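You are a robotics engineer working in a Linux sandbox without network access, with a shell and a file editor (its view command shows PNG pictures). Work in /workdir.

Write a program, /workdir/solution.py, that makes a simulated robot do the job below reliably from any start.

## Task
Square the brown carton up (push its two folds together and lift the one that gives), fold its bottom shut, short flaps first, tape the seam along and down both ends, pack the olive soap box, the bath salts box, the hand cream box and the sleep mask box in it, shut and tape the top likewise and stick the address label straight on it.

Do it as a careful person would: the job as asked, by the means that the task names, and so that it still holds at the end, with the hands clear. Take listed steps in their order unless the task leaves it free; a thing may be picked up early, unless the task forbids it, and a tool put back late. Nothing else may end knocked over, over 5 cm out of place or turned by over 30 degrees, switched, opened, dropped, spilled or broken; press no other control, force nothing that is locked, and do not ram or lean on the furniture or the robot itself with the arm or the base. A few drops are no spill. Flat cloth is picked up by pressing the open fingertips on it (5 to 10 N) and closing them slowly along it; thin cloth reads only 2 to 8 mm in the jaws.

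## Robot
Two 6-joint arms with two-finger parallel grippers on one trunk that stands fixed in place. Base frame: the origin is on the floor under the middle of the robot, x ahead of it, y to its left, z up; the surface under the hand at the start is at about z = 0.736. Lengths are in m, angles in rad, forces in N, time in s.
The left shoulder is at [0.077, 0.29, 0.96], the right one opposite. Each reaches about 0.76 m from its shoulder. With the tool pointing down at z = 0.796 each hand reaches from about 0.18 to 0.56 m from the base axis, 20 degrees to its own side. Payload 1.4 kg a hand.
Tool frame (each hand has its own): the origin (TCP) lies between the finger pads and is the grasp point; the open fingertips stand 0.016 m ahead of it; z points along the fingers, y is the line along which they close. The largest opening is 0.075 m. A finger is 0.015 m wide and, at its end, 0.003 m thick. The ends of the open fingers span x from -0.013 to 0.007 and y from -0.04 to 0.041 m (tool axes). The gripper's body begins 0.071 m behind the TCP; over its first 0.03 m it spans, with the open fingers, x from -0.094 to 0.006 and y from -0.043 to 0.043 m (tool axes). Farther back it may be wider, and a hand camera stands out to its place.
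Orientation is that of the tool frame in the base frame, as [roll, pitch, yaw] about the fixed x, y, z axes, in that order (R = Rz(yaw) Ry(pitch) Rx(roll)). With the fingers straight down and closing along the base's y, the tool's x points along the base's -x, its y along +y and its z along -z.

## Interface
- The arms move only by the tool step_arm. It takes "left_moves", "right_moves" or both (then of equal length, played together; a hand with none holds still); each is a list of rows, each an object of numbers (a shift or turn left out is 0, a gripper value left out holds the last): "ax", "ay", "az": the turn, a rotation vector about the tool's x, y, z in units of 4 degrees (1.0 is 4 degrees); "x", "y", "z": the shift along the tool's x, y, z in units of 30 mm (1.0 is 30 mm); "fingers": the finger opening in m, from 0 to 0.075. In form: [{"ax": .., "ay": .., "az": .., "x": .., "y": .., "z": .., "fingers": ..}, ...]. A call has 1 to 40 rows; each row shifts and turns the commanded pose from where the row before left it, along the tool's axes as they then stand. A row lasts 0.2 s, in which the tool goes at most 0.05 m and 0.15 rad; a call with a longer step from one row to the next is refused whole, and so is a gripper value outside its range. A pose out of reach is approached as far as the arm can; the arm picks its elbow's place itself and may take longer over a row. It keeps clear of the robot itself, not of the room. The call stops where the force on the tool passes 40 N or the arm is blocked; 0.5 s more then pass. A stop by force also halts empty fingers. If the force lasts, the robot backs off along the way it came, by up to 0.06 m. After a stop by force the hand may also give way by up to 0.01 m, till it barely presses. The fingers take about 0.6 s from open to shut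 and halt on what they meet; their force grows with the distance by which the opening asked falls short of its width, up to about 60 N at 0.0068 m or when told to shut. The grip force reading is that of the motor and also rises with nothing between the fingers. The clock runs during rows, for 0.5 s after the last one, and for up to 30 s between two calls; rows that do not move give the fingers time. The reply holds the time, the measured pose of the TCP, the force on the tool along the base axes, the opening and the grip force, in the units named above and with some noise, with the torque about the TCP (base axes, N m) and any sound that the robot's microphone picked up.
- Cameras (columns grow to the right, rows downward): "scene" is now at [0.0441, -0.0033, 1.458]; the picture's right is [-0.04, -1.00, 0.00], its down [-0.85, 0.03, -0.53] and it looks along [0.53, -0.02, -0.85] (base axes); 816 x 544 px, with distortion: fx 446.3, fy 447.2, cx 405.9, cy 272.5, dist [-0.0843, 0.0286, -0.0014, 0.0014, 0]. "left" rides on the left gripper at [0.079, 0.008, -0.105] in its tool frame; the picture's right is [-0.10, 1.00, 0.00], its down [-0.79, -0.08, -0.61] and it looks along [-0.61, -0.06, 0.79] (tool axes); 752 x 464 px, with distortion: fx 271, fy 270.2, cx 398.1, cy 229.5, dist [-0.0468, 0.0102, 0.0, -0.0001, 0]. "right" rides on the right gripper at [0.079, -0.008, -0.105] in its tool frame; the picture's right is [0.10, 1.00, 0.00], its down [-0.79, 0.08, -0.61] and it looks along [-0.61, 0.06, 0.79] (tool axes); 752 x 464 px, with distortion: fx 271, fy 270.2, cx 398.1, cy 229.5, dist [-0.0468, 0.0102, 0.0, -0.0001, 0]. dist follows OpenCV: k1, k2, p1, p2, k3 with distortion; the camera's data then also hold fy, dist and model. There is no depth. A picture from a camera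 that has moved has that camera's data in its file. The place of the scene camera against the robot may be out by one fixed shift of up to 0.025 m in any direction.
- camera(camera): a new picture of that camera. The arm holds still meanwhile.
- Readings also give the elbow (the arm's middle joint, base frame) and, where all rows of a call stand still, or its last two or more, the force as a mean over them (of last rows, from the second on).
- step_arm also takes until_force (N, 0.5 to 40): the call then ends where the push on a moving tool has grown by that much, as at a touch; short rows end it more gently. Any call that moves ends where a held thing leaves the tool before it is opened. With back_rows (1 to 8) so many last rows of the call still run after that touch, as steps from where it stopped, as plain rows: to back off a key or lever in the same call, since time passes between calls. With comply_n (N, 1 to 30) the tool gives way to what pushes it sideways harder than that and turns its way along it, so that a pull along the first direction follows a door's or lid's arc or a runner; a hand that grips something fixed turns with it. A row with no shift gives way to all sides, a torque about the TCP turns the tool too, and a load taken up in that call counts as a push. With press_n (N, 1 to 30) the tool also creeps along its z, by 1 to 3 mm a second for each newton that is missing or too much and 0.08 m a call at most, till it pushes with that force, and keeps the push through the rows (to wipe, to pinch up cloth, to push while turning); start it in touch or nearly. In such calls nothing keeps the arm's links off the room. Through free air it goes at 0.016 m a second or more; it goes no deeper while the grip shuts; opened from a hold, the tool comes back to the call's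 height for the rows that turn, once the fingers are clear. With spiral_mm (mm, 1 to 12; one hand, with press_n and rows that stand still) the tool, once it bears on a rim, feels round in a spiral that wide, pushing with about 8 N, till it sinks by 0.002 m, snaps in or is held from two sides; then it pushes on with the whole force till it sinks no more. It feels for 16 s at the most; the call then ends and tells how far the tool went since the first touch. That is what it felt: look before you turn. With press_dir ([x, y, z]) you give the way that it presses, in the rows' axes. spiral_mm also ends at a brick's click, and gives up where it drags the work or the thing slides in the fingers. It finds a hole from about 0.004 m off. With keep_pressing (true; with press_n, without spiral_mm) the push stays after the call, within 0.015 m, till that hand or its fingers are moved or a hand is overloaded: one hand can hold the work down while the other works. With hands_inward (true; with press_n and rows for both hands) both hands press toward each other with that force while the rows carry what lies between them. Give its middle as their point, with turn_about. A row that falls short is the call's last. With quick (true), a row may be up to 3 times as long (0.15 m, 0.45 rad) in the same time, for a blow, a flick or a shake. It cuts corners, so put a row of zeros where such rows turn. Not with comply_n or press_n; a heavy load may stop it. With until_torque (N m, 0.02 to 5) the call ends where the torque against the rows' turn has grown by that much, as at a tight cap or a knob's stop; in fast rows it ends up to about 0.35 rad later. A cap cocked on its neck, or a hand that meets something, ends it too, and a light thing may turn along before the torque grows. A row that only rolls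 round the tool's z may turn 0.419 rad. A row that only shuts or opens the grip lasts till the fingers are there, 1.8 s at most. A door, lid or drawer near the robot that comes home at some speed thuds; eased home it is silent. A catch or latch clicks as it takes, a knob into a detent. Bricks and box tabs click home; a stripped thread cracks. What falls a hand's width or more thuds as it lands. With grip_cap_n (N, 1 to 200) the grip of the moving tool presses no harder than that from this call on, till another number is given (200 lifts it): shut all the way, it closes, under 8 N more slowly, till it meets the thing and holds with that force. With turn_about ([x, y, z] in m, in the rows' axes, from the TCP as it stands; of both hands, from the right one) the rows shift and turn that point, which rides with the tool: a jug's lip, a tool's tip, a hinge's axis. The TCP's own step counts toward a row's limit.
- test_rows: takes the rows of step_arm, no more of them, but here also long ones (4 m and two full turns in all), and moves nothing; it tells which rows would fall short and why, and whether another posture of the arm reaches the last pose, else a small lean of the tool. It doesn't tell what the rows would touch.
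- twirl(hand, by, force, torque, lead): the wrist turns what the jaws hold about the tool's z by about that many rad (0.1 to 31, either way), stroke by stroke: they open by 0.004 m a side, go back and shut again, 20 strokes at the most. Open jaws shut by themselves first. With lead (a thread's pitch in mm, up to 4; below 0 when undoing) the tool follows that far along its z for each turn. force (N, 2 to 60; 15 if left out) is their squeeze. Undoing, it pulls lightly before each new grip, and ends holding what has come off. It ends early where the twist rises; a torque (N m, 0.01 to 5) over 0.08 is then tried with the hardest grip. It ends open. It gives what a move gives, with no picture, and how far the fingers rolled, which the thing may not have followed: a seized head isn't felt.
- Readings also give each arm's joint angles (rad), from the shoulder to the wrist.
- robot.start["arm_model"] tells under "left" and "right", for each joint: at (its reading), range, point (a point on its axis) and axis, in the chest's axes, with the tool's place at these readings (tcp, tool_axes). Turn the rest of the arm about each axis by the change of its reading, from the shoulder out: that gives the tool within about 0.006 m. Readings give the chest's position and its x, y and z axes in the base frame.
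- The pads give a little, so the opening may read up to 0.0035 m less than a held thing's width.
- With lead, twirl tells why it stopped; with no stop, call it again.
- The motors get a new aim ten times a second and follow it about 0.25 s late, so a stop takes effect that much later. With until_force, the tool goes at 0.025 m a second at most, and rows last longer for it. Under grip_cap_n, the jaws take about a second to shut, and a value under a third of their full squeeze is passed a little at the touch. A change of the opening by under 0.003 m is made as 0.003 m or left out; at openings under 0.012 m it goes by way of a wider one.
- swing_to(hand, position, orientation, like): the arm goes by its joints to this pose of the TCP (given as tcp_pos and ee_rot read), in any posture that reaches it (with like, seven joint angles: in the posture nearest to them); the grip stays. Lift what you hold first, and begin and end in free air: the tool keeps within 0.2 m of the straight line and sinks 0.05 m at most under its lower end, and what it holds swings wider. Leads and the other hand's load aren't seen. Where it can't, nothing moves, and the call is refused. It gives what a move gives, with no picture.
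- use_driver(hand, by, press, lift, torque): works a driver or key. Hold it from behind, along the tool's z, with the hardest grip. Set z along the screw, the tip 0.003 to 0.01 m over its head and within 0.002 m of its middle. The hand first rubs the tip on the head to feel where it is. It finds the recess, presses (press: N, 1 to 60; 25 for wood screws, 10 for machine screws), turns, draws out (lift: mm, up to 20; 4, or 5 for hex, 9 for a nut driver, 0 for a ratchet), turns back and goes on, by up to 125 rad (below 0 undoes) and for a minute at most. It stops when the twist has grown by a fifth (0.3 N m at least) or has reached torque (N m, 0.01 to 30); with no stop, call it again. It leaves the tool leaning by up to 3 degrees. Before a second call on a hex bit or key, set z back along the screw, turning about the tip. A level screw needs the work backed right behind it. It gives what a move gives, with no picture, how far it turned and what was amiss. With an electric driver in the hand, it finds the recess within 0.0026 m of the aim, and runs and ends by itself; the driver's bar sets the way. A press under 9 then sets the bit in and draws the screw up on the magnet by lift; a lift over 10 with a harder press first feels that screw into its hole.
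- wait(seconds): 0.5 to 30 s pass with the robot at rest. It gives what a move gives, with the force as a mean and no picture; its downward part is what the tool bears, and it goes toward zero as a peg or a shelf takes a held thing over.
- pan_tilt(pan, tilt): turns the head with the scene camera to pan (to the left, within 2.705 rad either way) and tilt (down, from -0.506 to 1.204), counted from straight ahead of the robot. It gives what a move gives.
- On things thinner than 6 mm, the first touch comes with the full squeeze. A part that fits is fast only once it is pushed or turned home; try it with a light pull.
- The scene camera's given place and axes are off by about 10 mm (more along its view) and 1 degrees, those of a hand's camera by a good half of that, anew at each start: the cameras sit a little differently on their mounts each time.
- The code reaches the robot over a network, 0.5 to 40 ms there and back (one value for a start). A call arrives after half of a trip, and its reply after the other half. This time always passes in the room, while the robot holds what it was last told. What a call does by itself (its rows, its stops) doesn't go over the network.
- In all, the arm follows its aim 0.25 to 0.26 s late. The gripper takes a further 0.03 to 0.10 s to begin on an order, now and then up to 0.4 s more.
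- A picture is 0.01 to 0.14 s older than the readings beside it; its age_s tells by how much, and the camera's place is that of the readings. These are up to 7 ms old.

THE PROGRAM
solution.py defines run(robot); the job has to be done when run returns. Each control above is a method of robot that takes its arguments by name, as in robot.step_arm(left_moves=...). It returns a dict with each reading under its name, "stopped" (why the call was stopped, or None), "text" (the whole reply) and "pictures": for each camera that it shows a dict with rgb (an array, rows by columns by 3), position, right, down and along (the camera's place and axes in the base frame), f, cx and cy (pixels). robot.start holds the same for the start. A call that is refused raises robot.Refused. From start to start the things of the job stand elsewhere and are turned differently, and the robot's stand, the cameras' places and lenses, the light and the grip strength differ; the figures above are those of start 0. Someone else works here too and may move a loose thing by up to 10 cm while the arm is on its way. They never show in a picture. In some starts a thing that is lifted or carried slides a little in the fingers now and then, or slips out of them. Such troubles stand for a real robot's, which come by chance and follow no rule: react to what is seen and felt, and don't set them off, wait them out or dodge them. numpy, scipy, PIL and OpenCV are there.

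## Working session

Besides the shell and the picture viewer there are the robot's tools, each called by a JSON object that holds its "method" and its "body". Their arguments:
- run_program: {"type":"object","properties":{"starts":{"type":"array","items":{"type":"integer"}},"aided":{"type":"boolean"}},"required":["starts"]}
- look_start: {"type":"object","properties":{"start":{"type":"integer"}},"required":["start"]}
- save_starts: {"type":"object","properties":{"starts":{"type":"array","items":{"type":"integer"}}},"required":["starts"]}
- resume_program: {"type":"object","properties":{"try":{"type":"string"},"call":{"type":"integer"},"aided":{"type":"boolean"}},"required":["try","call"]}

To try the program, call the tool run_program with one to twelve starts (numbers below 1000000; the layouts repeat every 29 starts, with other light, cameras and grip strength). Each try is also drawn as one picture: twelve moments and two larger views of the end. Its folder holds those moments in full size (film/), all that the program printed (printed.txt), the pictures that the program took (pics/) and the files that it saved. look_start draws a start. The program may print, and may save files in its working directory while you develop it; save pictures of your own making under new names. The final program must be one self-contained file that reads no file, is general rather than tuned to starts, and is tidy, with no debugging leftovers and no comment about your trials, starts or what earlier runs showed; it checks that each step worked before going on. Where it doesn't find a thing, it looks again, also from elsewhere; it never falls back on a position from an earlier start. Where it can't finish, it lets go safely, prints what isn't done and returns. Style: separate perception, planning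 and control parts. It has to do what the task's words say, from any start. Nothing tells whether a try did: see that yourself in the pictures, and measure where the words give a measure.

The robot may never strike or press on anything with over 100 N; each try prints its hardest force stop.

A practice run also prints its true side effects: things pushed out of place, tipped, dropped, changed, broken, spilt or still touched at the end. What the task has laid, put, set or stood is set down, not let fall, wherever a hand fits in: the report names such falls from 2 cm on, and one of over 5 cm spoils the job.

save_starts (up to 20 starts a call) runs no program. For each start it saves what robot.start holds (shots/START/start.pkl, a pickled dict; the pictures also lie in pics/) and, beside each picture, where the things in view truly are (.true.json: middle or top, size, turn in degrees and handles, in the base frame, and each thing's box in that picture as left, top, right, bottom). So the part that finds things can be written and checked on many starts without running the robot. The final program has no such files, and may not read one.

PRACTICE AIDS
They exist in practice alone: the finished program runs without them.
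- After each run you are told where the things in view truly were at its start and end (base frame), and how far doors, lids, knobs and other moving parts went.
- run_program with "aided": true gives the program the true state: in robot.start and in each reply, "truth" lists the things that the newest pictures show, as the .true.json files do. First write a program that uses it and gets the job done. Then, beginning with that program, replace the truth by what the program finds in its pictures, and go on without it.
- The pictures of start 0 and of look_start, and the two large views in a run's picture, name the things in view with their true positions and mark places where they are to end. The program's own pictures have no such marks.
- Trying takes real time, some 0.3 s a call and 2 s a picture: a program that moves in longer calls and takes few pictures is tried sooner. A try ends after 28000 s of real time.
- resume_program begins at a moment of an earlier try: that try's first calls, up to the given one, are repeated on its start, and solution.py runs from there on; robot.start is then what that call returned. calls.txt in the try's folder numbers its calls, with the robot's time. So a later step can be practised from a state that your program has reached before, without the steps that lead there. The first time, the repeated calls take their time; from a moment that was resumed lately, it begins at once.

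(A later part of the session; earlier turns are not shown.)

```bash
cd /workdir && cat src/80_job.py src/45_senses.py dev/aid.py dev/dry.py
```

```text
# ======================================================================================
# The job
# ======================================================================================

ASIDE = {"left": (vec(0.18, 0.52, 1.0), tool(55, 10)), "right": (vec(0.17, -0.55, 1.0), tool(-60, 10))}
ROUGH_TABLE_HEIGHT = 0.736


class Bench:
    """What is known of the things on the table, and looking for them."""

    def __init__(self, rig, senses):
        self.rig, self.senses = rig, senses
        self.table = self.carton = self.gun = self.gun_home = self.label = self.label_hold = None
        self.goods, self.packed = {}, {}

    def things(self, *but):
        if self.carton is None:
            return []
        named = {name: [box] for name, box in self.goods.items()}
        named["carton"] = [self.carton.bounds()]
        named["gun"] = within_frame(self.gun, GUN_BOXES)
        named["label"] = within_frame(self.label, [FEEDER]) + [(self.label, LABEL_HALF)]
        return [box for name, boxes in named.items() if name not in but for box in boxes]

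    def space(self, *but):
        return Space(self.rig, self.table, self.things(*but))

    def rest(self):
        for hand in HANDS:
            go(self.rig, self.table, self.things("carton") + self.carton.panels(), hand, self.rig.arm[hand].joints(WATCH[hand]), 0.0)

    def tour(self, hand, *stops):
        """Views by a hand's camera from some lists of joint angles."""
        views = []
        for pending in stops:
            while pending:
                goal = pending.pop(int(np.abs(pending - self.rig.joints(hand)).sum(1).argmin()))
                with suppress(Unfinished):
                    go(self.rig, self.table, [], hand, goal, margins=[0.05])
                    views.append(self.rig.look(hand))
        go(self.rig, self.table, [], hand, self.rig.arm[hand].joints(ASIDE[hand]), margins=(0.05, 0.03))
        return views

    def survey(self):
        """Look at the table with all cameras, calibrate the robot on the flat carton, and find the things."""
        rig, senses = self.rig, self.senses
        for hand in HANDS:
            rig.anchor(hand)
        rig.sweep(fingers=dict.fromkeys(HANDS, OPEN), **{hand: [rig.arm[hand].joints(ASIDE[hand])] for hand in HANDS})
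        rig.turn_head(-0.2, 1.0)
        first = [Picture(rig.look(), plan_grid(0.01, ROUGH_TABLE_HEIGHT)[25:55, 50:130].reshape(-1, 3))]
        self.table = senses.table = Table(first[0], ROUGH_TABLE_HEIGHT)
        flat = found(find_flat_carton(first[0], self.table), "flat carton")
        self.table.carve(first, [(flat, FLAT_HALF + 0.008)])
        goods = [box[0][0] for box in (find_goods(name, first, self.table) for name in GOODS) if box]
        beside = {"left": np.median(goods or [flat[0] + 0.35 * Y], 0), "right": (find_gun(first, self.table) or shifted(flat, -0.3 * Y))[0]}
        views = [first[0].view]
        for hand in HANDS:
            space = Space(rig, self.table, [])
            views += self.tour(hand, space.viewpoints(hand, flat[0], 8), space.viewpoints(hand, beside[hand], 3, (0.3, 0.4)))
        views.append(rig.look())
        flat = senses.calibrate(views, flat)
        self.table = senses.table = Table(senses.picture(views[-1]), flat[0][2])
        pictures = [senses.picture(view) for view in views]
        senses.usual = {camera: np.median([picture.base for picture in pictures if picture.view.name == camera], 0) for camera in CAMERAS}
        self.goods = {name: found(find_goods(name, pictures, self.table), name) for name in GOODS}
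        self.gun = self.gun_home = found(find_gun(pictures, self.table), "tape gun")
        self.label = found(find_label(pictures, self.table), "label")
        self.carton = lying(flat, rad(2))
        self.table.carve(pictures, self.things() + [(self.label, LABEL_HALF + 0.03 * UP)] + within_frame(self.gun, [GUN_ROOM]))
        self.rest()

    def find(self, name, finder, *places):
        """What finder(pictures) gives; if that is nothing, the hands' cameras look at some places from elsewhere."""
        self.rest()
        pictures = self.senses.pictures()
        for hand in HANDS:
            thing = finder(pictures)
            if thing is not None:
                return thing
            views = self.tour(hand, *(self.space().viewpoints(hand, point, 2, (0.28, 0.42), 0.05) for point in places))
            pictures += map(self.senses.picture, views + [self.rig.look()])
        return found(finder(pictures), name)

    def find_carton(self, expected):
        self.carton, guesses = expected, [expected] + ways_to_rest(expected, self.table.height)
        self.carton = self.find("carton", lambda pictures: find_carton(list(map(CartonSight, pictures)), guesses, doubts_at_rest), expected.pose[0])

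    def find_gun(self, expected):
        self.gun = expected
        self.gun = self.find("tape gun", partial(find_gun, table=self.table), expected[0])

    def find_box(self, name, expected):
        """Find one of the goods that is not yet packed, on the table or in the carton."""
        self.goods[name] = box = expected, self.goods[name][1]
        self.goods[name] = box = self.find(name, partial(find_goods, name, table=self.table, known=box), expected[0], self.carton.pose[0])
        if self.carton.shut(LOWER) and (np.abs(local(self.carton.pose, box[0][0])) < (LONG / 2, SHORT / 2, 1.0)).all():
            self.note_packed(name, box)

    def note_packed(self, name, box):
        self.packed[name] = compose(invert(self.carton.pose), box[0]), self.goods.pop(name)[1]

    def find_all(self):
        """Find the things anew: any of them may have been moved."""
        self.find_carton(self.carton)
        untouched = self.gun is self.gun_home
        self.find_gun(self.gun)
        self.gun_home = self.gun if untouched else self.gun_home
        for name, (pose, _) in list(self.goods.items()):
            self.find_box(name, pose)
        if not self.label_hold:
            self.label = self.find("label", partial(find_label, table=self.table), self.label[0])


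def merit(plan):
    """0 for a plan with room enough, and less by what it lacks; more so where it lacks it itself than in what is to follow."""
    return min(plan.ease(with_following=False) - TIGHT / 4, 0) + min(plan.ease() + TIGHT / 2, 0)


def both_ways(box):
    return [((box[0][0], box[0][1] @ rot_z(half)), box[1]) for half in (0, np.pi)]


class Job(Bench):
    """The steps of the job. Each goes on from how the things are, and raises Unfinished unless it sees that it is done."""

    attempt = 0

    # ---- Planning and making room

    def plan(self, handled, *manoeuvres, attempts=2):
        return best_plan(self.space(*handled), manoeuvres, attempts)

    def perform(self, plan):
        if plan.ease(with_following=False) < -TIGHT * (1 + self.attempt / 2):
            raise Unfinished("the arms have no room for it")
        return plan.manoeuvre(Performance(self.rig, self.senses, plan))

    def arrange(self, handled, *manoeuvres):
        """The plan for the first of some manoeuvres that has room enough, for which the goods and the gun are moved if need be."""
        loose, options = [name for name in ("gun", *self.goods) if name not in handled], []
        for manoeuvre, ignored in itertools.product(manoeuvres, ([], loose)[:1 + bool(loose)]):
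            plan = self.plan(handled + ignored, manoeuvre, attempts=1 + min(self.attempt, 2))
            options.append((merit(plan) - TIGHT / 2 * len(options), plan, ignored))
            if max(option[0] for option in options) >= -TIGHT / 2 * len(options):
                break
        _, plan, ignored = max(options, key=lambda option: option[0])

        def ease_with(boxes):
            return plan.within(Space(self.rig, self.table, plan.space.things + boxes)).ease() - min(plan.ease(), TIGHT)

        for name in ignored:
            if ease_with(within_frame(self.gun, GUN_BOXES) if name == "gun" else [self.goods[name]]) < -0.001:
                (self.lay_gun_ready if name == "gun" else partial(self.lay_box_ready, name, "left"))(
                    lambda boxes: ease_with([(pose, half + 0.01) for pose, half in boxes]) > -0.001)
        return plan.within(self.space(*handled))

    def work_on_carton(self, manoeuvre, shift=None, *handled):
        """Perform a manoeuvre on the carton, after shifting that to a better place if need be."""
        for shifts in ([shift] * bool(shift), []):
            direct = partial(manoeuvre, carton=self.carton)
            plan = self.arrange(["carton", *handled], direct, *(partial(one, carton=self.carton, following=manoeuvre) for one in shifts))
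            if plan.manoeuvre is direct:
                return self.perform(plan)
            self.find_carton(self.perform(plan))

    def move_gun(self, *goals):
        self.find_gun(self.perform(self.plan(["gun"], *(partial(move_gun, gun=self.gun, goal=goal) for goal in goals))))

    def gun_is_ready(self, gun):
        return Plan(self.space("gun", "carton"), lambda do: take_gun(do, gun, taping_grip(do))).ease() > TIGHT

    def lay_gun_ready(self, harmless=lambda boxes: True):
        """Lay the gun out of the way, and so that it can be taken for taping."""
        wish = vec(0.46, -0.58, self.gun[0][2]), rot_z(rad(40))
        places = self.space("gun").free_places(wish, (0.06, 0.06, 0.3), GUN_BALLS, GUN_FEET, 0.012)
        places = (gun for gun in places if self.gun_is_ready((gun[0], rot_z(-0.1) @ gun[1])) and harmless(within_frame(gun, GUN_BOXES)))
        self.move_gun(*itertools.islice(places, 5))

    def lay_box_ready(self, name, taker, harmless=lambda boxes: True):
        """Lay one of the goods where a hand can easily take it."""
        (middle, _), half = box = self.goods[name]
        space, wish = self.space(name), vec(0.36, 0.25 if taker == "left" else -0.02, middle[2])

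        def handy(box):
            return Plan(space, lambda do: pick_box(do, taker, name, box, box_grip(do, half, -30, -10, 20), [])).ease() > TIGHT

        places = space.free_places((wish, np.eye(3)), (0.08, 0.08, 2.0), filling(half, 0.012), CORNERS[::2] * half, 0.025)
        goals = list(itertools.islice((pose for pose in places if any(map(handy, both_ways((pose, half)))) and harmless([(pose, half)])), 4))
        self.find_box(name, self.perform(self.plan(["carton", name], *(
            partial(move_box, carton=self.carton, hand=hand, name=name, box=source, goal=goal)
            for hand in self.hands_for(middle) for pose in goals for source in both_ways(box) for goal, _ in both_ways((pose, half))), attempts=1)))

    def hands_for(self, point):
        return [hand for hand in HANDS if norm((point - self.rig.arm[hand].shoulder)[:2]) < 0.7]

    # ---- The steps

    def square_up(self):
        if not self.carton.stands() and self.carton.angle < rad(17):
            self.find_carton(self.work_on_carton(partial(open_up, drop=(0.005, 0.0062, 0.004)[self.attempt % 3]), shift_flat))
            if self.carton.angle < rad(17):
                raise Unfinished("it has stayed flat")
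        if not self.carton.stands():
            self.find_carton(self.work_on_carton(stand_up))
        if self.carton.stands() and self.carton.flaps[UPPER, RIGHT] < rad(25):
            self.find_carton(self.work_on_carton(lock))
        if not self.carton.stands() or abs(self.carton.angle - SQUARE) > rad(8):
            raise Unfinished("it does not stand square")

    def fold(self):
        """Fold the upper flaps so far that they can be pressed shut."""
        def folded():
            return self.carton.flaps[UPPER, list(SIDES)].min() > rad(30) and self.carton.flaps[UPPER, list(ENDS)].min() > rad(55)

        if not folded():
            tallest = max((2 * half[2] for _, half in self.packed.values()), default=0.0)
            deepest = 90 + deg(np.arcsin(min((2 * SHORT_HINGE - BOARD - tallest) / FLAP, 0.7)))
            self.find_carton(self.work_on_carton(partial(fold, deepest=deepest), shift_open))
        if not folded():
            raise Unfinished("the flaps have sprung back")

    def seal(self):
        if not self.gun_is_ready(self.gun):
            self.lay_gun_ready()
        self.fold()
        self.find_carton(self.work_on_carton(partial(tape, gun=self.gun), shift_open, "gun"))
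        shares = [share for share in tape_shares(self.senses.pictures(), self.carton) if share is not None]
        if not self.carton.shut(UPPER) or min(shares, default=0.0) < 0.7:
            raise Unfinished("the tape does not hold all the way")

    def turn_over(self):
        height, halves = self.table.height, [self.goods[name][1] for name in GOODS]
        if self.carton.stands() and self.carton.shut(UPPER):
            self.find_carton(self.work_on_carton(partial(lay_down, height=height), shift_shut))
        if not self.carton.stands():
            self.find_carton(self.perform(self.plan(["carton"], *(
                partial(set_upright, carton=self.carton, height=height, following=partial(try_packing, halves=halves, hand=hand))
                for hand in HANDS), attempts=1)))
        if not (self.carton.stands() and self.carton.shut(LOWER)):
            raise Unfinished("it does not stand on its bottom")

    def pack(self, name):
        for moves_left in (2, 1, 0):
            if name in self.packed:
                return
            box, packed = self.goods[name], within_frame(self.carton.pose, self.packed.values())
            plan = self.plan(["carton", name], *(partial(pack, carton=self.carton, hand=hand, name=name, box=one, packed=packed)
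                                                 for hand in self.hands_for(box[0][0]) for one in both_ways(box)), attempts=1)
            if plan.ease() > 0 or not moves_left:
                self.note_packed(name, self.perform(plan))
                self.find_carton(self.carton)
                return
            trials = [partial(try_packing, halves=[box[1]], hand=hand, packed=packed) for hand in HANDS]
            trial = self.plan(["carton"], *(partial(one, carton=self.carton) for one in trials))
            if trial.ease() > 0:
                self.lay_box_ready(name, trial.manoeuvre.keywords["hand"])
            else:
                self.find_carton(self.perform(self.plan(["carton"], *(partial(shift_open, carton=self.carton, following=one) for one in trials))))

    def stick_label(self):
        self.label_hold = self.label_hold or self.work_on_carton(partial(take_label, label=self.label), shift_shut, "label")
        goal = self.perform(self.plan(["carton"], partial(lay_label, carton=self.carton, hold=self.label_hold)))
        label = self.find("label on the carton", partial(fit_label, guess=goal, spread=(0.01, 0.01, 0.0005, 0.1)), goal[0])
        if apart(label, goal)[1] > rad(10):
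            print("The label is not straight.")

    def return_gun(self):
        self.move_gun(self.gun_home)
        near(self.gun, self.gun_home, "tape gun")

    def steps(self):
        return [("finding the things", self.survey), ("squaring the carton up", self.square_up),
                ("shutting and taping the bottom", self.seal), ("turning the carton over", self.turn_over),
                *(("packing the " + name, partial(self.pack, name)) for name in GOODS),
                ("shutting and taping the top", self.seal), ("sticking the label on", self.stick_label),
                ("putting the tape gun back", self.return_gun)]

    # ---- Troubles

    def let_go(self):
        """Stop pushing, put back what is carried, and lift the hands off the work. Only the label stays in the fingers."""
        rig = self.rig
        for hand in HANDS:
            rig.aim[hand], rig.trim[hand] = rig.pose(hand), np.zeros(6)
            rig.load[hand] = rig.load[hand] if rig.width(hand) > 0.0002 else Load()
        rig.move(**rig.aim)
        for hand in sorted(HANDS, key=lambda hand: rig.load[hand].weight):
            load, do = rig.load[hand], Performance(rig, self.senses, Plan(self.space(), None))
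            if load.weight:
                do.plan = Plan(Space(rig, self.table, [box for box in self.things() if norm(box[0][0] - load.source[0]) > 0.03]), None)
            ...

    def carry_out(self, name, step):
        """Try a step until it is done; gives whether it is."""
        for self.attempt in range(6):
            try:
                if self.attempt and self.carton:
                    self.find_all()
                step()
                return True
            except (Unfinished, self.rig.robot.Refused) as trouble:
                print("Trouble with %s: %s." % (name, trouble))
                self.let_go()
        return False


def run(robot):
    rig = Rig(robot)
    job = Job(rig, Senses(rig))
    undone = list(itertools.dropwhile(lambda step: job.carry_out(*step), job.steps()))
    if len(undone) > 1 and job.gun is not job.gun_home and job.carry_out(*undone[-1]):
        undone.pop()
    print("Not done: %s." % ", ".join(name for name, _ in undone) if undone else "All done.")


# ======================================================================================
# Perception: looking at the work
# ======================================================================================

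CAMERAS = ("scene",) + HANDS


def near(seen, expected, name):
    """A pose that was seen, unless the thing has been moved."""
    if np.max(np.divide(apart(found(seen, name), expected), (0.035, 0.3))) > 1:
        raise Unfinished("the %s is not where it was" % name)
    return seen


def doubts_at_rest(carton):
    rigid = carton.shut(LOWER) or carton.flaps[UPPER, list(ENDS)].min() > 1
    return doubts(angle=0.7 if rigid else 6, flaps=8 if carton.stands() and not carton.shut(UPPER) else 2)


class Senses:
    """Takes pictures and finds in them how a thing differs from what is expected of it."""

    def __init__(self, rig):
        self.rig, self.table, self.usual = rig, None, {}

    def picture(self, view):
        return Picture(view, self.table.bare, self.usual.get(view.name))

    def pictures(self, *cameras):
        cameras = cameras or [camera for camera in CAMERAS if camera == "scene" or not len(self.rig.load[camera].balls)]
        return [self.picture(self.rig.look(camera)) for camera in cameras]

    def lags(self, expected):
        """Where the hands are, less where they were aimed."""
        return {hand: self.rig.lag(hand) for hand in expected}

    def carton(self, expected):
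        """The carton on the table."""
        sights = list(map(CartonSight, self.pictures()))
        carton = fit_carton(sights, expected, doubts_at_rest(expected))
        near(carton.wall(NEAR) if agreement(sights, carton) > 0.45 else None, expected.wall(NEAR), "carton")
        return carton

    def hanging(self, expected):
        """The carton as it hangs by its left flap."""
        sights = list(map(CartonSight, self.pictures()))
        carton = fit_carton(sights, expected, doubts(0.006, 0.006, 6, 6, 10, (1, 1, 1, 6)), lambda carton: carton.flap(LEFT))
        return found(carton if agreement(sights, carton) > 0.5 else None, "carton in the hand")

    def gun(self, expected):
        return near(find_gun(self.pictures("scene", "right"), self.table), expected, "tape gun")

    def gun_grip(self, expected):
        return found(find_gun_grip(self.pictures(*CAMERAS), self.rig.pose("right"), expected), "tape gun in the hand")

    def box(self, expected, name, half, hand):
        return near(found(find_goods(name, self.pictures("scene", hand), self.table, (expected, half)), name)[0], expected, name)

    def label(self, expected):
        return near(fit_label(self.pictures("scene", "left"), expected, (0.008, 0.008, 0.0005, 0.08)), expected, "label")

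    def calibrate(self, views, flat):
        """Find the robot's errors from views of the flat carton, and give that's true pose."""
        own = [[view for view in views if view.name == hand] for hand in HANDS]
        tips = [(mine[0], pixels) for mine, pixels in zip(own, map(find_fingertips, own)) if pixels is not None]
        for reaches in ((50, 50, 35, 20, 10, 5, 3, 3), (10, 5, 3, 3)):
            sightings = [pair for pair in ((view, sight_flat_carton(view, flat, reaches)) for view in views) if pair[1]]
            if min(sum(view.name == hand for view, _ in sightings) for hand in HANDS) < 4:
                raise Unfinished("the hands' cameras do not see the flat carton")
            flat, misfit = calibrate(self.rig, flat, sightings, tips)
            for view in views:
                self.rig.correct(view)
        self.rig.aim = {hand: self.rig.pose(hand) for hand in HANDS}
        if misfit > 6:
            raise Unfinished("the views of the flat carton do not agree")
        return flat
"runs Job steps with logging; truth senses where asked"
from feas import *
class Truth(Senses):
    "answers from the truth; saves the pictures for offline work"
    USE={'flat','lying','hanging','standing','gun','gun_grip','box','label'}
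    def T(s): return s.rig.robot.now
    def carton(s,e):
        for g in (e,e.inverted()):
            c=true_carton(s.now,g);c=c.at(compose(s.G,c.pose));c=c if g is e else c.inverted()
            if c.pose[1][:,2]@e.pose[1][:,2]>0: break
        return c
    def true(s,n,e,*a):
        if n in('lying','hanging','standing'): return s.carton(e)
        if n=='flat':
            c=true_carton(s.now);p=compose(s.G,c.pose);return vec(*p[0][:2],e[0][2]),rot_z(heading(p[1][:,0]))
        if n=='gun': p=compose(s.G,tpose(s.now['red tape gun']));return vec(*p[0][:2],e[0][2]),p[1]
        if n=='label': p=compose(s.G,tpose(s.now['address label']));return p[0],p[1]@rot_z(SQUARE)
        if n=='box':
            t=s.now[a[0]];p=compose(s.G,tpose(t));y=heading(p[1][:,int(t['size'][1]>t['size'][0])]);y0=heading(e[1][:,0]);return vec(*p[0][:2],e[0][2]),rot_z(y0+wrap(y-y0,np.pi))
        if n=='gun_grip':
            g=s.now['red tape gun'];P=compose(s.rig.pose('right'),invert(e));c=local(P,place(s.G,g['centre']));d=c-local(P,place(s.G,g['handles'][0]))
            return compose(invert((c,rot_y(-np.arctan2(d[2],d[0])))),e)
def diff(a,e):
    if isinstance(a,Carton): return '%s th%.0f up%s lo%s'%(diff(a.pose,e.pose),deg(a.angle),*np.round(deg(a.flaps)).astype(int))
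    return 'd%s r%s'%(np.round(local(e,a[0])*1000).astype(int),np.round(deg(turn_of(e[1].T@a[1]))).astype(int))
def sq(t): return ' '.join(t.split()).replace('[ ','[')
def wrapsense(n):
    def f(s,e,*a):
        r=s.rig.robot;n0=r.n;s.now={};real=getattr(Senses,n,None);got=None;look=Rig.look
        def lk(rig,name='scene'): v=look(rig,name);s.now.update(v.truth);return v
        Rig.look=lk
        try:
            if real: got=real(s,e,*a)
            else:
                for c in CAMERAS: s.rig.look(c)
        except Unfinished as x:
            print('   sense',n,'failed:',x)
            if n not in s.USE: raise
        finally:
            Rig.look=look
            try: t=s.true(n,e,*a) if s.now else None
            except (KeyError,AttributeError) as x: t=None
            pickle.dump(dict(sense=n,expected=e,details=a,true=t,got=got,views=(n0+1,r.n),usual=s.usual),open('sense_%04d.pkl'%r.n,'wb'))
        out=t if n in s.USE and t is not None else got if got is not None else e
        print(sq('#%d %s %s'%(r.n,n,diff(out,e))+(' ERR '+err(got,t) if got is not None and t is not None else '')))
        return out
    setattr(Truth,n,f)
def err(g,t): return diff(Carton(g.pose,g.angle-t.angle,g.flaps-t.flaps),t) if isinstance(g,Carton) else diff(g,t)
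for n in list(Truth.USE): wrapsense(n)
_perf=Job.perform
def perform(s,p):
    r=result(p);r=r.pose if isinstance(r,Carton) else r[0] if isinstance(r[0],tuple) else r
    print('>',p.manoeuvre.func.__name__,xy(r),worst(p) if p.ease()<.003 else '');return _perf(s,p)
Job.perform=perform
_call=Rig.call
def call(s,name,**kw):
    "trace of each move to trace.txt"
    r=_call(s,name,**kw)
    if name=='step_arm':
        import traceback
        w=next(('%s:%d'%(fr.name,fr.lineno) for fr in traceback.extract_stack()[::-1] if ('60_moves' in fr.filename or '80_job' in fr.filename) and fr.name!='roll'),'')
        T=s.robot.now;t=''
        try: c=true_carton(T);t='C%s y%.0f z%s th%.0f %s'%(np.round(c.pose[0]*1000).astype(int),deg(heading(c.pose[1][:,0])),np.round(c.pose[1][:,2],2),deg(c.angle),np.round(deg(c.flaps)).astype(int).ravel())
        except Exception: c=None
        with open('trace.txt','a') as f: print(sq('#%d %s %s %s'%(s.robot.n,w,' '.join('%s lag%s P%s w%.1f'%(h[0],np.round(s.lag(h)*1000).astype(int),np.round(s.push(h)).astype(int),s.width(h)*1000) for h in HANDS if h+'_moves' in kw),t)),file=f)
        with open('trace.pkl','ab') as f: pickle.dump(dict(n=s.robot.n,where=w,T=T,aim=dict(s.aim),pose={h:s.pose(h) for h in HANDS},w={h:s.width(h) for h in HANDS},load=dict(s.load),text=r['text'],t=r.get('t')),f)
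    return r
Rig.call=call
def save(J,i):
    r=J.rig.robot;J.rig.robot=None;J.rig.reading={k:v for k,v in J.rig.reading.items() if k!='pictures'}
    pickle.dump((J,r.n,r.T),open('job_%d.pkl'%i,'wb'));J.rig.robot=r;print('== step',i,'at call',r.n,'t %.0f cpu %.0f'%(J.rig.reading['t'],time.process_time()))
def load(robot,run,i):
    J,robot.n,T=pickle.load(open(rundir(run)+'/job_%d.pkl'%i,'rb'));J.rig.robot=robot;robot.T={**T,**robot.T};return J
def steps(robot,last=99,run=None,first=0,skip=()):
    if run: J=load(robot,run,first)
    else: rig=Rig(robot);J=Job(rig,Truth(rig))
    for i,(n,f) in list(enumerate(J.steps()))[first:last+1]:
        if i in skip: continue
        try: f()
        except Unfinished:
            for c in CAMERAS: J.rig.look(c)
            raise
        if i==0 and robot.T:
            from data import gauge
            J.senses.G=gauge(J.flat,robot.T)
        save(J,i+1)
    return J
def quick(robot):
    "a Job as after the survey, from the stored world of this start (0..28)"
    from data import gauge,raw
    s=int(os.getcwd().split('start')[-1]);r0,f,B,g,l,tb,bases=world(s);rig=Rig(robot);rig.arm,rig.mount=r0.arm,r0.mount
    for h in HANDS: rig.anchor(h)
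    rig.turn_head(-0.2,1.0)
    J=Job(rig,Truth(rig));J.table,J.flat,J.goods,J.gun,J.gun_home,J.label=tb,f,B,g,g,l;J.senses.table=tb;J.senses.G=gauge(f,raw(s)[3]);J.senses.usual=bases if isinstance(bases,dict) else {}
    J.rest();return J
"kinematic dry run of the whole job: dry.py starts [first last]"
from feas import *
class FakeRig(Rig):
    def joints(s,h): return s.arm[h].joints(s.aim[h])
    def width(s,h): return s.w[h]
    def settle(s,*a,**k): s.t+=.7*bool(a)
    def steer(s,h): pass
    def follow(s,paths,fingers=None,hold=0,**k):
        s.t+=.5+.2*(hold+max(map(len,paths.values())))
        for h,p in paths.items(): s.aim[h]=p[-1]
        s.w.update(fingers or {})
class Echo:
    def __getattr__(s,n): return lambda e,*a:e
def take(s,hand,thickness,load=Load(),most=200): s.rig.w[hand]=thickness;s.rig.load[hand]=load
Performance.take=take
LOG=[]
_plan=Job.plan
def plan(s,handled,*ms,**k):
    t=time.process_time();p=_plan(s,handled,*ms,**k);p.t=time.process_time()-t
    return p
Job.plan=plan
_perf=Job.perform;DONE=[]
def perform(s,p):
    if p.ease()<.001 or VERB:
        r=result(p);r=r.pose if isinstance(r,Carton) else r[0] if isinstance(r[0],tuple) else r
        LOG.append('%s%s %s [%.0fs]'%(p.manoeuvre.func.__name__,xy(r),worst(p),p.t))
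    DONE.append(p.manoeuvre.func.__name__);return _perf(s,p)
Job.perform=perform
VERB='-v' in sys.argv
def job(s):
    rig,f,B,g,l,tb=W(s);rig.__class__=FakeRig;rig.t=0;rig.w=dict.fromkeys(HANDS,OPEN)
    J=Job(rig,Echo());J.table,J.flat,J.goods,J.gun,J.gun_home,J.label=tb,f,B,g,g,l;return J
def one(s):
    LOG.clear();DONE.clear();t=time.process_time();J=job(s);J.rest();end='ok'
    a,b=[int(x) for x in sys.argv[2:4]] if len(sys.argv)>3 else (1,99)
    if a>1: J.__dict__.update(pickle.load(open('/workdir/tmp/dry%d_%d.pkl'%(s,a),'rb')))
    try:
        for i,(n,f) in list(enumerate(J.steps()))[a:b+1]:
            f();pickle.dump({k:v for k,v in J.__dict__.items() if k!='senses'},open('/workdir/tmp/dry%d_%d.pkl'%(s,i+1),'wb'))
    except Unfinished as e: end='FAIL %d %s: %s'%(i,n,e)
    print('%d %s sim %.0f cpu %.0f %s'%(s,end,J.rig.t,time.process_time()-t,' '.join('%s*%d'%(k,DONE.count(k)) for k in('clear_gun','shift_flat','shift_open','shift_shut','pass_on') if k in DONE))+''.join('\n    '+l for l in LOG),flush=True)
if __name__=='__main__': pmap(one,eval(sys.argv[1]))
```

```bash
cd /workdir && cat src/40_carton.py src/35_outlines.py
```

```text
# ======================================================================================
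# Perception: the carton, by its outline and its edges
# ======================================================================================

RIM = np.array([(x, 0.0, z) for z in (-1, 1) for x in np.linspace(-0.88, 0.88, 8)]
               + [(x, 0.0, z) for x in (-1, 1) for z in np.linspace(-0.75, 0.75, 4)])
RIM_STEP = np.where(np.abs(RIM[:, :1]) < 1, 0.25 * X, 0.5 * UP)
RIM_USED = ((RIM[:, 2] > -1) | (np.arange(12)[:, None] < 4)).ravel()       # a crease counts once


def rim_points(boxes, rim=RIM):
    middles, axes, halves = boxes
    return (middles[:, None] + (rim * halves[:, None]) @ axes.transpose(0, 2, 1)).reshape(-1, 3)[RIM_USED]


def depths(view, boxes, pixels):
    """The depth at which the rays through some pixels first meet one of the boxes; infinite if they miss."""
    middles, axes, halves = boxes
    eyes, slopes = (view.pose[0] - middles)[:, None] @ axes, 1 / (view.rays(pixels) @ axes + 1e-12)
    middle, half = -eyes * slopes, halves[:, None] * np.abs(slopes)
    entry, leave = (middle - half).max(2), (middle + half).min(2)
    return np.where((entry < leave) & (leave > 0), entry, np.inf).min(0)


class CartonSight:
    """What one picture says about the carton: where board shows, and where edges do."""

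    EDGE_WORTH = 3.0      # an edge counts as much as so many pixels of outline

    def __init__(self, picture):
        self.view, self.open = picture.view, picture.open
        self.evidence = (2 * picture.board() - 1) * (1 - picture.red()) * picture.open
        self.slopes = np.dstack([cv2.Sobel(picture.light, -1, *order) * picture.open / 8 for order in ((1, 0), (0, 1))])

    def edges(self, boxes):
        """The rim points in sight: indices, pixels, steps along the edge, normals, and 1 or -1 by the side that is off the carton."""
        view, points = self.view, rim_points(boxes)
        pixels, depth = view.project(points), local(view.pose, points)[:, 2]
        shown = np.flatnonzero((depth > 0.05) & (sample(self.open, pixels) > 0.5) & (depths(view, boxes, pixels) > depth - 0.008))
        pixels, scale = pixels[shown], view.focal[0] / depth[shown, None]
        steps, faces = (view.project(rim_points(boxes, RIM + by)[shown]) - pixels for by in (RIM_STEP, Y))
        normals = steps[:, ::-1] * (1, -1) / norm(steps, axis=1, keepdims=True)
        off = [np.all([np.isinf(depths(view, boxes, pixels + side * by * scale * normals)) for by in (0.004, 0.014)], 0) for side in (1, -1)]
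        outward = off[0] * 1.0 - off[1]
        return shown, pixels + (outward * np.abs(np.sum(faces * normals, 1)))[:, None] * normals, steps, normals, outward

    def profiles(self, pixels, steps, normals, offsets):
        """Across each piece of edge: the evidence of board, and that of an edge."""
        spots = pixels[:, None, None] + offsets[:, None, None] * normals[:, None, None] + vec(-0.33, 0, 0.33)[:, None] * steps[:, None, None]
        slopes = sample(self.slopes, spots)
        across = np.sum(slopes * normals[:, None, None], -1) ** 2
        return sample(self.evidence, spots).mean(2), self.EDGE_WORTH * ((across / (np.sum(slopes ** 2, -1) + 0.025 ** 2)) ** 2).mean(2)

    def support(self, carton):
        """How well the picture agrees with a carton."""
        _, pixels, steps, normals, _ = self.edges(stacked(carton.panels()))
        edge = self.profiles(pixels, steps, normals, np.arange(-2.0, 2.1))[1].max(1) - 0.3 * self.EDGE_WORTH
        return (covered(self.view, self.evidence, list(map(corners, carton.panels()))) + 2 * edge @ norm(steps, axis=1)) * self.weight(carton)

    def weight(self, carton):
        return max(norm(self.view.pose[0] - carton.pose[0]), 0.15) / self.view.focal[0] / 0.025

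    def linearised(self, carton, varied, reach):
        """How far each rim point in sight moves across its edge toward the varied cartons, and its scores up to `reach` either way."""
        shown, pixels, steps, normals, outward = self.edges(stacked(carton.panels()))
        places = np.array([self.view.project(rim_points(stacked(one.panels()))[shown]) for one in [carton] + varied])
        board, edge = self.profiles(pixels, steps, normals, np.arange(-reach, reach + 1.0))
        scores = outward[:, None] * (np.cumsum(board, 1) - board / 2) + ndimage.gaussian_filter1d(edge, 0.7 + reach / 30, 1)
        return np.sum((places[1:] - places[0]) * normals, 2).T, scores * norm(steps, axis=1, keepdims=True) * self.weight(carton)


def doubts(across=0.015, height=0.001, tilt=0.7, yaw=5.0, angle=3.0, flaps=8.0):
    """How far a carton may be from what is expected of it; the angles are given in degrees."""
    return np.r_[across, across, height, rad([tilt, tilt, yaw, angle]), rad(flaps) * np.ones(4)]


def fit_carton(sights, expected, doubt, anchor=lambda carton: carton.wall(NEAR)):
    """The carton near an expected one that agrees best with the sights. The doubts about its pose are those of the frame anchor(carton)."""
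    rng, z, (point, axes) = np.random.default_rng(0), np.zeros(len(doubt)), anchor(expected)

    def varied(z):
        x = z * doubt
        carton = Carton(expected.pose, expected.angle + x[6], expected.flaps + np.outer((1, 0), x[7:]))
        return carton.moved(anchor(carton), (point + x[:3], turn(x[3:6]) @ axes))

    for spread, reach in ((1.3, 45), (0.7, 25), (0.3, 12), (0.12, 6)):
        carton, neighbours = varied(z), [varied(z + 0.01 * step) for step in np.eye(len(z))]
        motions, scores = map(np.vstack, zip(*(sight.linearised(carton, neighbours, reach) for sight in sights)))
        middle, covariance, rows = z, spread ** 2 * np.eye(len(z)), np.arange(len(scores)) * (2 * reach + 1)
        for _ in range(14):
            brood = rng.multivariate_normal(middle, covariance, 240)
            part, whole = np.modf(np.clip(100 * (brood - z) @ motions.T + reach, 0, 2 * reach - 0.01) + rows)
            totals = np.sum(scores.take(whole.astype(int)) * (1 - part) + scores.take(whole.astype(int) + 1) * part, 1)
            steps = brood[np.argsort(2 * np.sum(brood ** 2, 1) - totals)[:30]] - middle
            middle, covariance = middle + steps.mean(0), 0.3 * covariance + 0.7 * steps.T @ steps / len(steps)
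        z = middle
    return varied(z)


def support(sights, carton):
    return sum(sight.support(carton) for sight in sights)


def agreement(sights, carton):
    """The share of a carton's outline that has board inside it and none outside."""
    sums = np.zeros(2)
    for sight in sights:
        _, pixels, steps, normals, outward = sight.edges(stacked(carton.panels()))
        weights = outward * norm(steps, axis=1) * sight.weight(carton)
        sums += weights @ sight.profiles(pixels, steps, normals, vec(-0.26, 0.26) / sight.weight(carton))[0] @ (0.5, -0.5), np.abs(weights).sum()
    return sums[0] / (sums[1] + 1)


def scan_flaps(sights, carton):
    """The carton with each upper flap at the angle, of all, that the sights support best."""
    for wall in SIDES + ENDS:
        now = deg(carton.flaps[UPPER, wall])
        angle = max([now, *range(-21, 92, 7)], key=lambda angle: support(sights, carton.folded([wall], angle)) - min(abs(angle - now), 20) / 3)
        carton = carton.folded([wall], angle)
    return carton


def place_carton(sights, carton, spread):
    """The carton shifted and turned on the table to where its rough outline covers the most board."""
    points = local(carton.pose, np.vstack([corners(panel) for panel in carton.panels()]))
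    points, weights = points[ConvexHull(points).vertices], [sight.weight(carton) ** 2 for sight in sights]

    def pose(x):
        return carton.pose[0] + (x[0], x[1], 0.0), rot_z(x[2]) @ carton.pose[1]

    def cover(x):
        return 0.003 * sum(weight * covered(sight.view, sight.evidence, [place(pose(x), points)]) for sight, weight in zip(sights, weights))

    return carton.at(pose(search(cover, np.zeros(3), (spread, spread, 6 * spread), np.inf, 20, 1)[0]))


def find_carton(sights, guesses, doubt):
    """The carton at rest: as the first guess has it if that agrees with the sights, else as the best of them has it; or None."""
    def fitted(carton):
        for _ in range(2):
            carton = fit_carton(sights, carton, doubt(carton))
            scanned = scan_flaps(sights, carton) if carton.stands() else carton
            if np.abs(scanned.flaps - carton.flaps).max() < 0.01:
                return carton
            carton = scanned
        return fit_carton(sights, carton, doubt(carton))

    carton = fitted(guesses[0])
    if agreement(sights, carton) < 0.75:
        carton = max([carton] + [fitted(place_carton(sights, guess, 0.06)) for guess in guesses], key=partial(support, sights))
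    return carton if agreement(sights, carton) > 0.5 else None


def tape_shares(pictures, carton):
    """How much of the right end's strip, of the seam and of the left end's strip is taped; None for what is not in sight."""
    down, along = np.linspace(0.04, 0.015, 6), np.linspace(-0.1, 0.1, 21)
    shares = []
    for normal, line in ((X, [(END, 0.0, z) for z in down]), (UP, [(x, 0.0, TOP) for x in along]), (-X, [(-END, 0.0, z) for z in down])):
        points = place(carton.pose, np.array(line)[:, None] + np.outer((-0.005, 0.005, -0.06, 0.06), Y))
        worths = [unit(local(carton.pose, picture.view.pose[0]) - line[0]) @ normal * sample(picture.open, picture.view.project(points)).min()
                  for picture in pictures]
        best = pictures[np.argmax(worths)]
        warmth = sample(best.warm, best.view.project(points))
        shares.append(np.mean(warmth[:, :2] > np.median(warmth[:, 2:]) + 0.12) if max(worths) > 0.2 else None)
    return shares


# ======================================================================================
# Perception: the goods, the tape gun and the label, by their outlines
# ======================================================================================

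def covered(view, image, parts):
    """The sum of an image over the outline of some convex parts, given by their corners."""
    outlines = [np.clip(view.project(part), -500, 1500) for part in parts]
    pixels = np.vstack(outlines)
    (x0, y0), (x1, y1) = np.maximum(pixels.min(0), 0).astype(int), np.maximum(pixels.max(0) + 2, 0).astype(int)
    window = image[y0:y1, x0:x1]
    mask = np.zeros(window.shape, np.uint8)
    for outline in outlines if mask.size else ():
        cv2.fillConvexPoly(mask, cv2.convexHull(np.int32(8 * (outline - (x0, y0)) + 0.5)), 1, shift=3)
    return float(np.vdot(window, mask))


def facing(pictures, point, count):
    """The pictures that show a point best: unhidden, from near and from above."""
    def worth(picture):
        view, away = picture.view, picture.view.pose[0] - point
        shown = sample(picture.open, view.project(point + 0.03 * CORNERS)).mean()
        return (shown * max(unit(away)[2], 0.2)) ** 2 * view.focal[0] / max(norm(away), 0.3)

    return sorted((picture for picture in pictures if worth(picture) > 0), key=worth, reverse=True)[:count]


def fit_outline(shape, sights, starts, spread, prior=0.01):
    """The numbers at which the parts shape(numbers) cover the most evidence, and the mean evidence under them.

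    A sight is a picture, its evidence from -1 to 1, and the indices of the parts that this is about."""
    def sums(x, images):
        parts = shape(x)
        return vec(*(covered(picture.view, image, [parts[k] for k in which]) for (picture, _, which), image in zip(sights, images)))

    evidence, shown = [picture.open * image for picture, image, _ in sights], [picture.open for picture, _, _ in sights]
    areas = sums(starts[0], shown) + 200
    weights = 1 / np.sqrt(areas) / np.sqrt(areas).sum()

    def cover(x):
        return 0.001 / prior * weights @ sums(x, evidence)

    x, _ = max((search(cover, start, spread, np.inf, 15 + 4 * len(start), 1) for start in starts), key=lambda fits: fits[1])
    return x, weights @ sums(x, evidence) / (weights @ (sums(x, shown) + 50))


def plan_view(pictures, mask, grid):
    """The mean of a mask over the pictures that show each point of a grid."""
    total, count = np.zeros((2,) + grid.shape[:-1], np.float32)
    for picture in pictures:
        pixels = picture.view.project(grid)
        total += sample(mask(picture) * picture.open, pixels)
        count += sample(picture.open, pixels)
    return total / (count + 0.15 * len(pictures))


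def peak(grid, scores):
    return grid[np.unravel_index(scores.argmax(), scores.shape)]


def find_goods(name, pictures, table, known=None):
    """One of the boxes as it lies on the table: pose, with x along its length, and half sizes; or None.

    A box that is `known` has kept its size and the face that it lies on."""
    grid = plan_grid(0.005, table.height + 0.025)
    votes = plan_view(pictures, lambda picture: picture.print_of(name), grid) * (table.inset(grid) > -0.02)
    votes = cv2.GaussianBlur(votes, (0, 0), 3) - cv2.GaussianBlur(votes, (0, 0), 12)
    votes -= cv2.dilate(plan_view(pictures, Picture.red, grid), np.ones((19, 19)))
    middle = peak(grid, votes if known is None else votes / (1 + (norm(grid - known[0][0], axis=-1) / 0.2) ** 2))
    sights = []
    for picture in facing(pictures, middle, 6):
        foreign = [picture.print_of(other) for other in GOODS if other != name] + [picture.dark()] + [picture.board()] * (name != GOODS[2])
        table_top = cv2.morphologyEx(picture.table(), cv2.MORPH_OPEN, np.ones((5, 5)))
        sights.append((picture, np.maximum(0.4 - 0.6 * np.max(foreign, 0) - 1.2 * table_top, 2 * picture.print_of(name) - 1), [0]))
    if not sights or votes.max() < 0.08:
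        return None

    def box(x):
        return (vec(x[0], x[1], table.height + x[5]), rot_z(x[2])), np.abs(x[3:]) if known is None else known[1]

    half = vec(0.038, 0.022, 0.016) if known is None else known[1]
    x, quality = fit_outline(lambda x: [corners(box(x))], sights, [(*middle[:2], yaw, *half) for yaw in rad([0, 60, 120])],
                             (0.012, 0.012, 0.5, *[0.004 if known is None else 0.0] * 3))
    if x[4] > x[3]:
        x[2:5] = x[2] + SQUARE, x[4], x[3]
    if known is not None and known[0][1][:, 0] @ rot_z(x[2])[:, 0] < 0:
        x[2] += np.pi
    return box(x) if quality > 0.3 else None


def gun_sights(pictures, pose):
    """The evidence for the tape gun near a pose: for its handle with its roll, and for its handle with its hub."""
    sights = []
    for picture in facing(pictures, pose[0], 4):
        red, orange, table = picture.red(), picture.orange(), picture.table()
        hub = local(pose, picture.view.pose[0])[2] > 0.04
        sights += [(picture, 1.4 * np.maximum(red, orange) - 0.6 * table - 0.4, [0, 1]), (picture, 1.7 * red - 0.3 * table - 0.7, [0, 2][:1 + hub])]
    return sights


def find_gun(pictures, table):
    """The pose of the tape gun as it lies on the table, or None."""
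    grid = plan_grid(0.005, table.height + 2 * GUN_HEIGHT)
    red, orange = (plan_view(pictures, mask, grid) * (table.inset(grid) > -0.1) for mask in (Picture.red, Picture.orange))
    hub = peak(grid, cv2.GaussianBlur(red, (0, 0), 4) * cv2.GaussianBlur(orange, (0, 0), 9))
    yaw = max(rad(np.arange(0, 360, 4)), key=lambda yaw: sample(red, (place(
        (hub, rot_z(yaw)), HANDLE[0][0] - ROLL + np.outer(np.linspace(-0.06, 0.06, 20), X)) - grid[0, 0])[:, 1::-1] / 0.005).sum())

    def pose(x):
        return vec(x[0], x[1], table.height + GUN_HEIGHT) - rot_z(x[2]) @ ROLL, rot_z(x[2])

    sights = gun_sights(pictures, pose((*hub[:2], yaw)))
    if not sights:
        return None
    x, quality = fit_outline(lambda x: [place(pose(x), part) for part in GUN_PARTS], sights, [(*hub[:2], yaw)], (0.01, 0.01, 0.1), 0.002)
    return pose(x) if quality > 0.45 else None


def find_gun_grip(pictures, hand, grip):
    """The hand's pose on the gun that it holds, which may have slid and tipped between the fingers; or None."""
    def pose(x):
        return compose(hand, compose((vec(x[0], 0.0, x[1]), rot_y(x[2])), invert(grip)))

    x, quality = fit_outline(lambda x: [place(pose(x), part) for part in GUN_PARTS], gun_sights(pictures, pose(np.zeros(3))),
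                             [np.zeros(3)], (0.005, 0.003, 0.08), 0.3)
    return compose(invert(pose(x)), hand) if quality > 0.45 else None


def find_rectangle(grid, inside, around, half):
    """The pose in a level grid of the rectangle that best holds one mask and is ringed by another, and how well, up to 2."""
    pitch = grid[1, 0, 0] - grid[0, 0, 0]
    steps = np.arange(-int(norm(half) / pitch) - 6, int(norm(half) / pitch) + 7) * pitch
    offsets = np.stack(np.meshgrid(steps, steps, [0.0], indexing="ij"), -1)[:, :, 0]
    fits = []
    for yaw in rad(np.arange(-90, 90, 3)):
        beyond = (np.abs(offsets @ rot_z(yaw)) - half)[..., :2].max(-1)
        scores = sum(cv2.filter2D(np.float32(mask), -1, np.float32(kernel / kernel.sum()))
                     for mask, kernel in ((inside, beyond < 0), (around, (beyond > 0) & (beyond < 0.022))))
        fits.append(((peak(grid, scores), rot_z(yaw)), scores.max()))
    return max(fits, key=lambda one: one[1])


def fit_label(pictures, guess, spread):
    """The label's pose near a guess, level, with the spread of its x, y, z and turn; or None."""
    def pose(x):
        return guess[0] + x[:3], guess[1] @ rot_z(x[3])

    sights = [(picture, 2 * cv2.morphologyEx(picture.white(), cv2.MORPH_CLOSE, np.ones((11, 11))) - 1, [0])
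              for picture in facing(pictures, guess[0], 4)]
    if not sights:
        return None
    x, quality = fit_outline(lambda x: [corners((pose(x), LABEL_HALF))], sights, [np.zeros(4)], spread, 0.002)
    return pose(x) if quality > 0.4 else None


def find_label(pictures, table):
    """The label's pose on its feeder, or None."""
    grid = plan_grid(0.005, table.height + 2 * FEEDER[1][2])
    white, dark = (plan_view(pictures, mask, grid) * (table.inset(grid) > 0) for mask in (Picture.white, Picture.dark))
    return fit_label(pictures, find_rectangle(grid, white - dark / 2, dark - white, LABEL_HALF)[0], (0.01, 0.01, 0.0005, 0.15))


def find_flat_carton(picture, table):
    """The flat carton's rough pose, or None: on the table under its middle, x from the fold beside the upper short wall."""
    grid = plan_grid(0.005, table.height + 0.01)
    pixels = picture.view.project(grid)
    board = sample(picture.board() * within(picture.light, -0.6, 0.4, 0.2), pixels) * (table.inset(grid) > -0.02)
    board = np.where(sample(picture.open, pixels) > 0.5, board, 0.3)
    (middle, R), score = find_rectangle(grid, board, -board, FLAT_HALF)

    def slit_light(pose):
        lines = [[(x, y, 0.012) for y in np.arange(0.06, 0.115, 0.004)] for x in (SHORT - LONG) / 2 + np.arange(-0.016, 0.017, 0.001)]
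        return sum(sample(picture.light, picture.view.project(place(pose, lines * vec(1, s, 1)))).mean(1).min() for s in (-1, 1))

    return min(((middle - 0.01 * UP, rot_z(half) @ R) for half in (0, np.pi)), key=slit_light) if score > 0.45 else None
```

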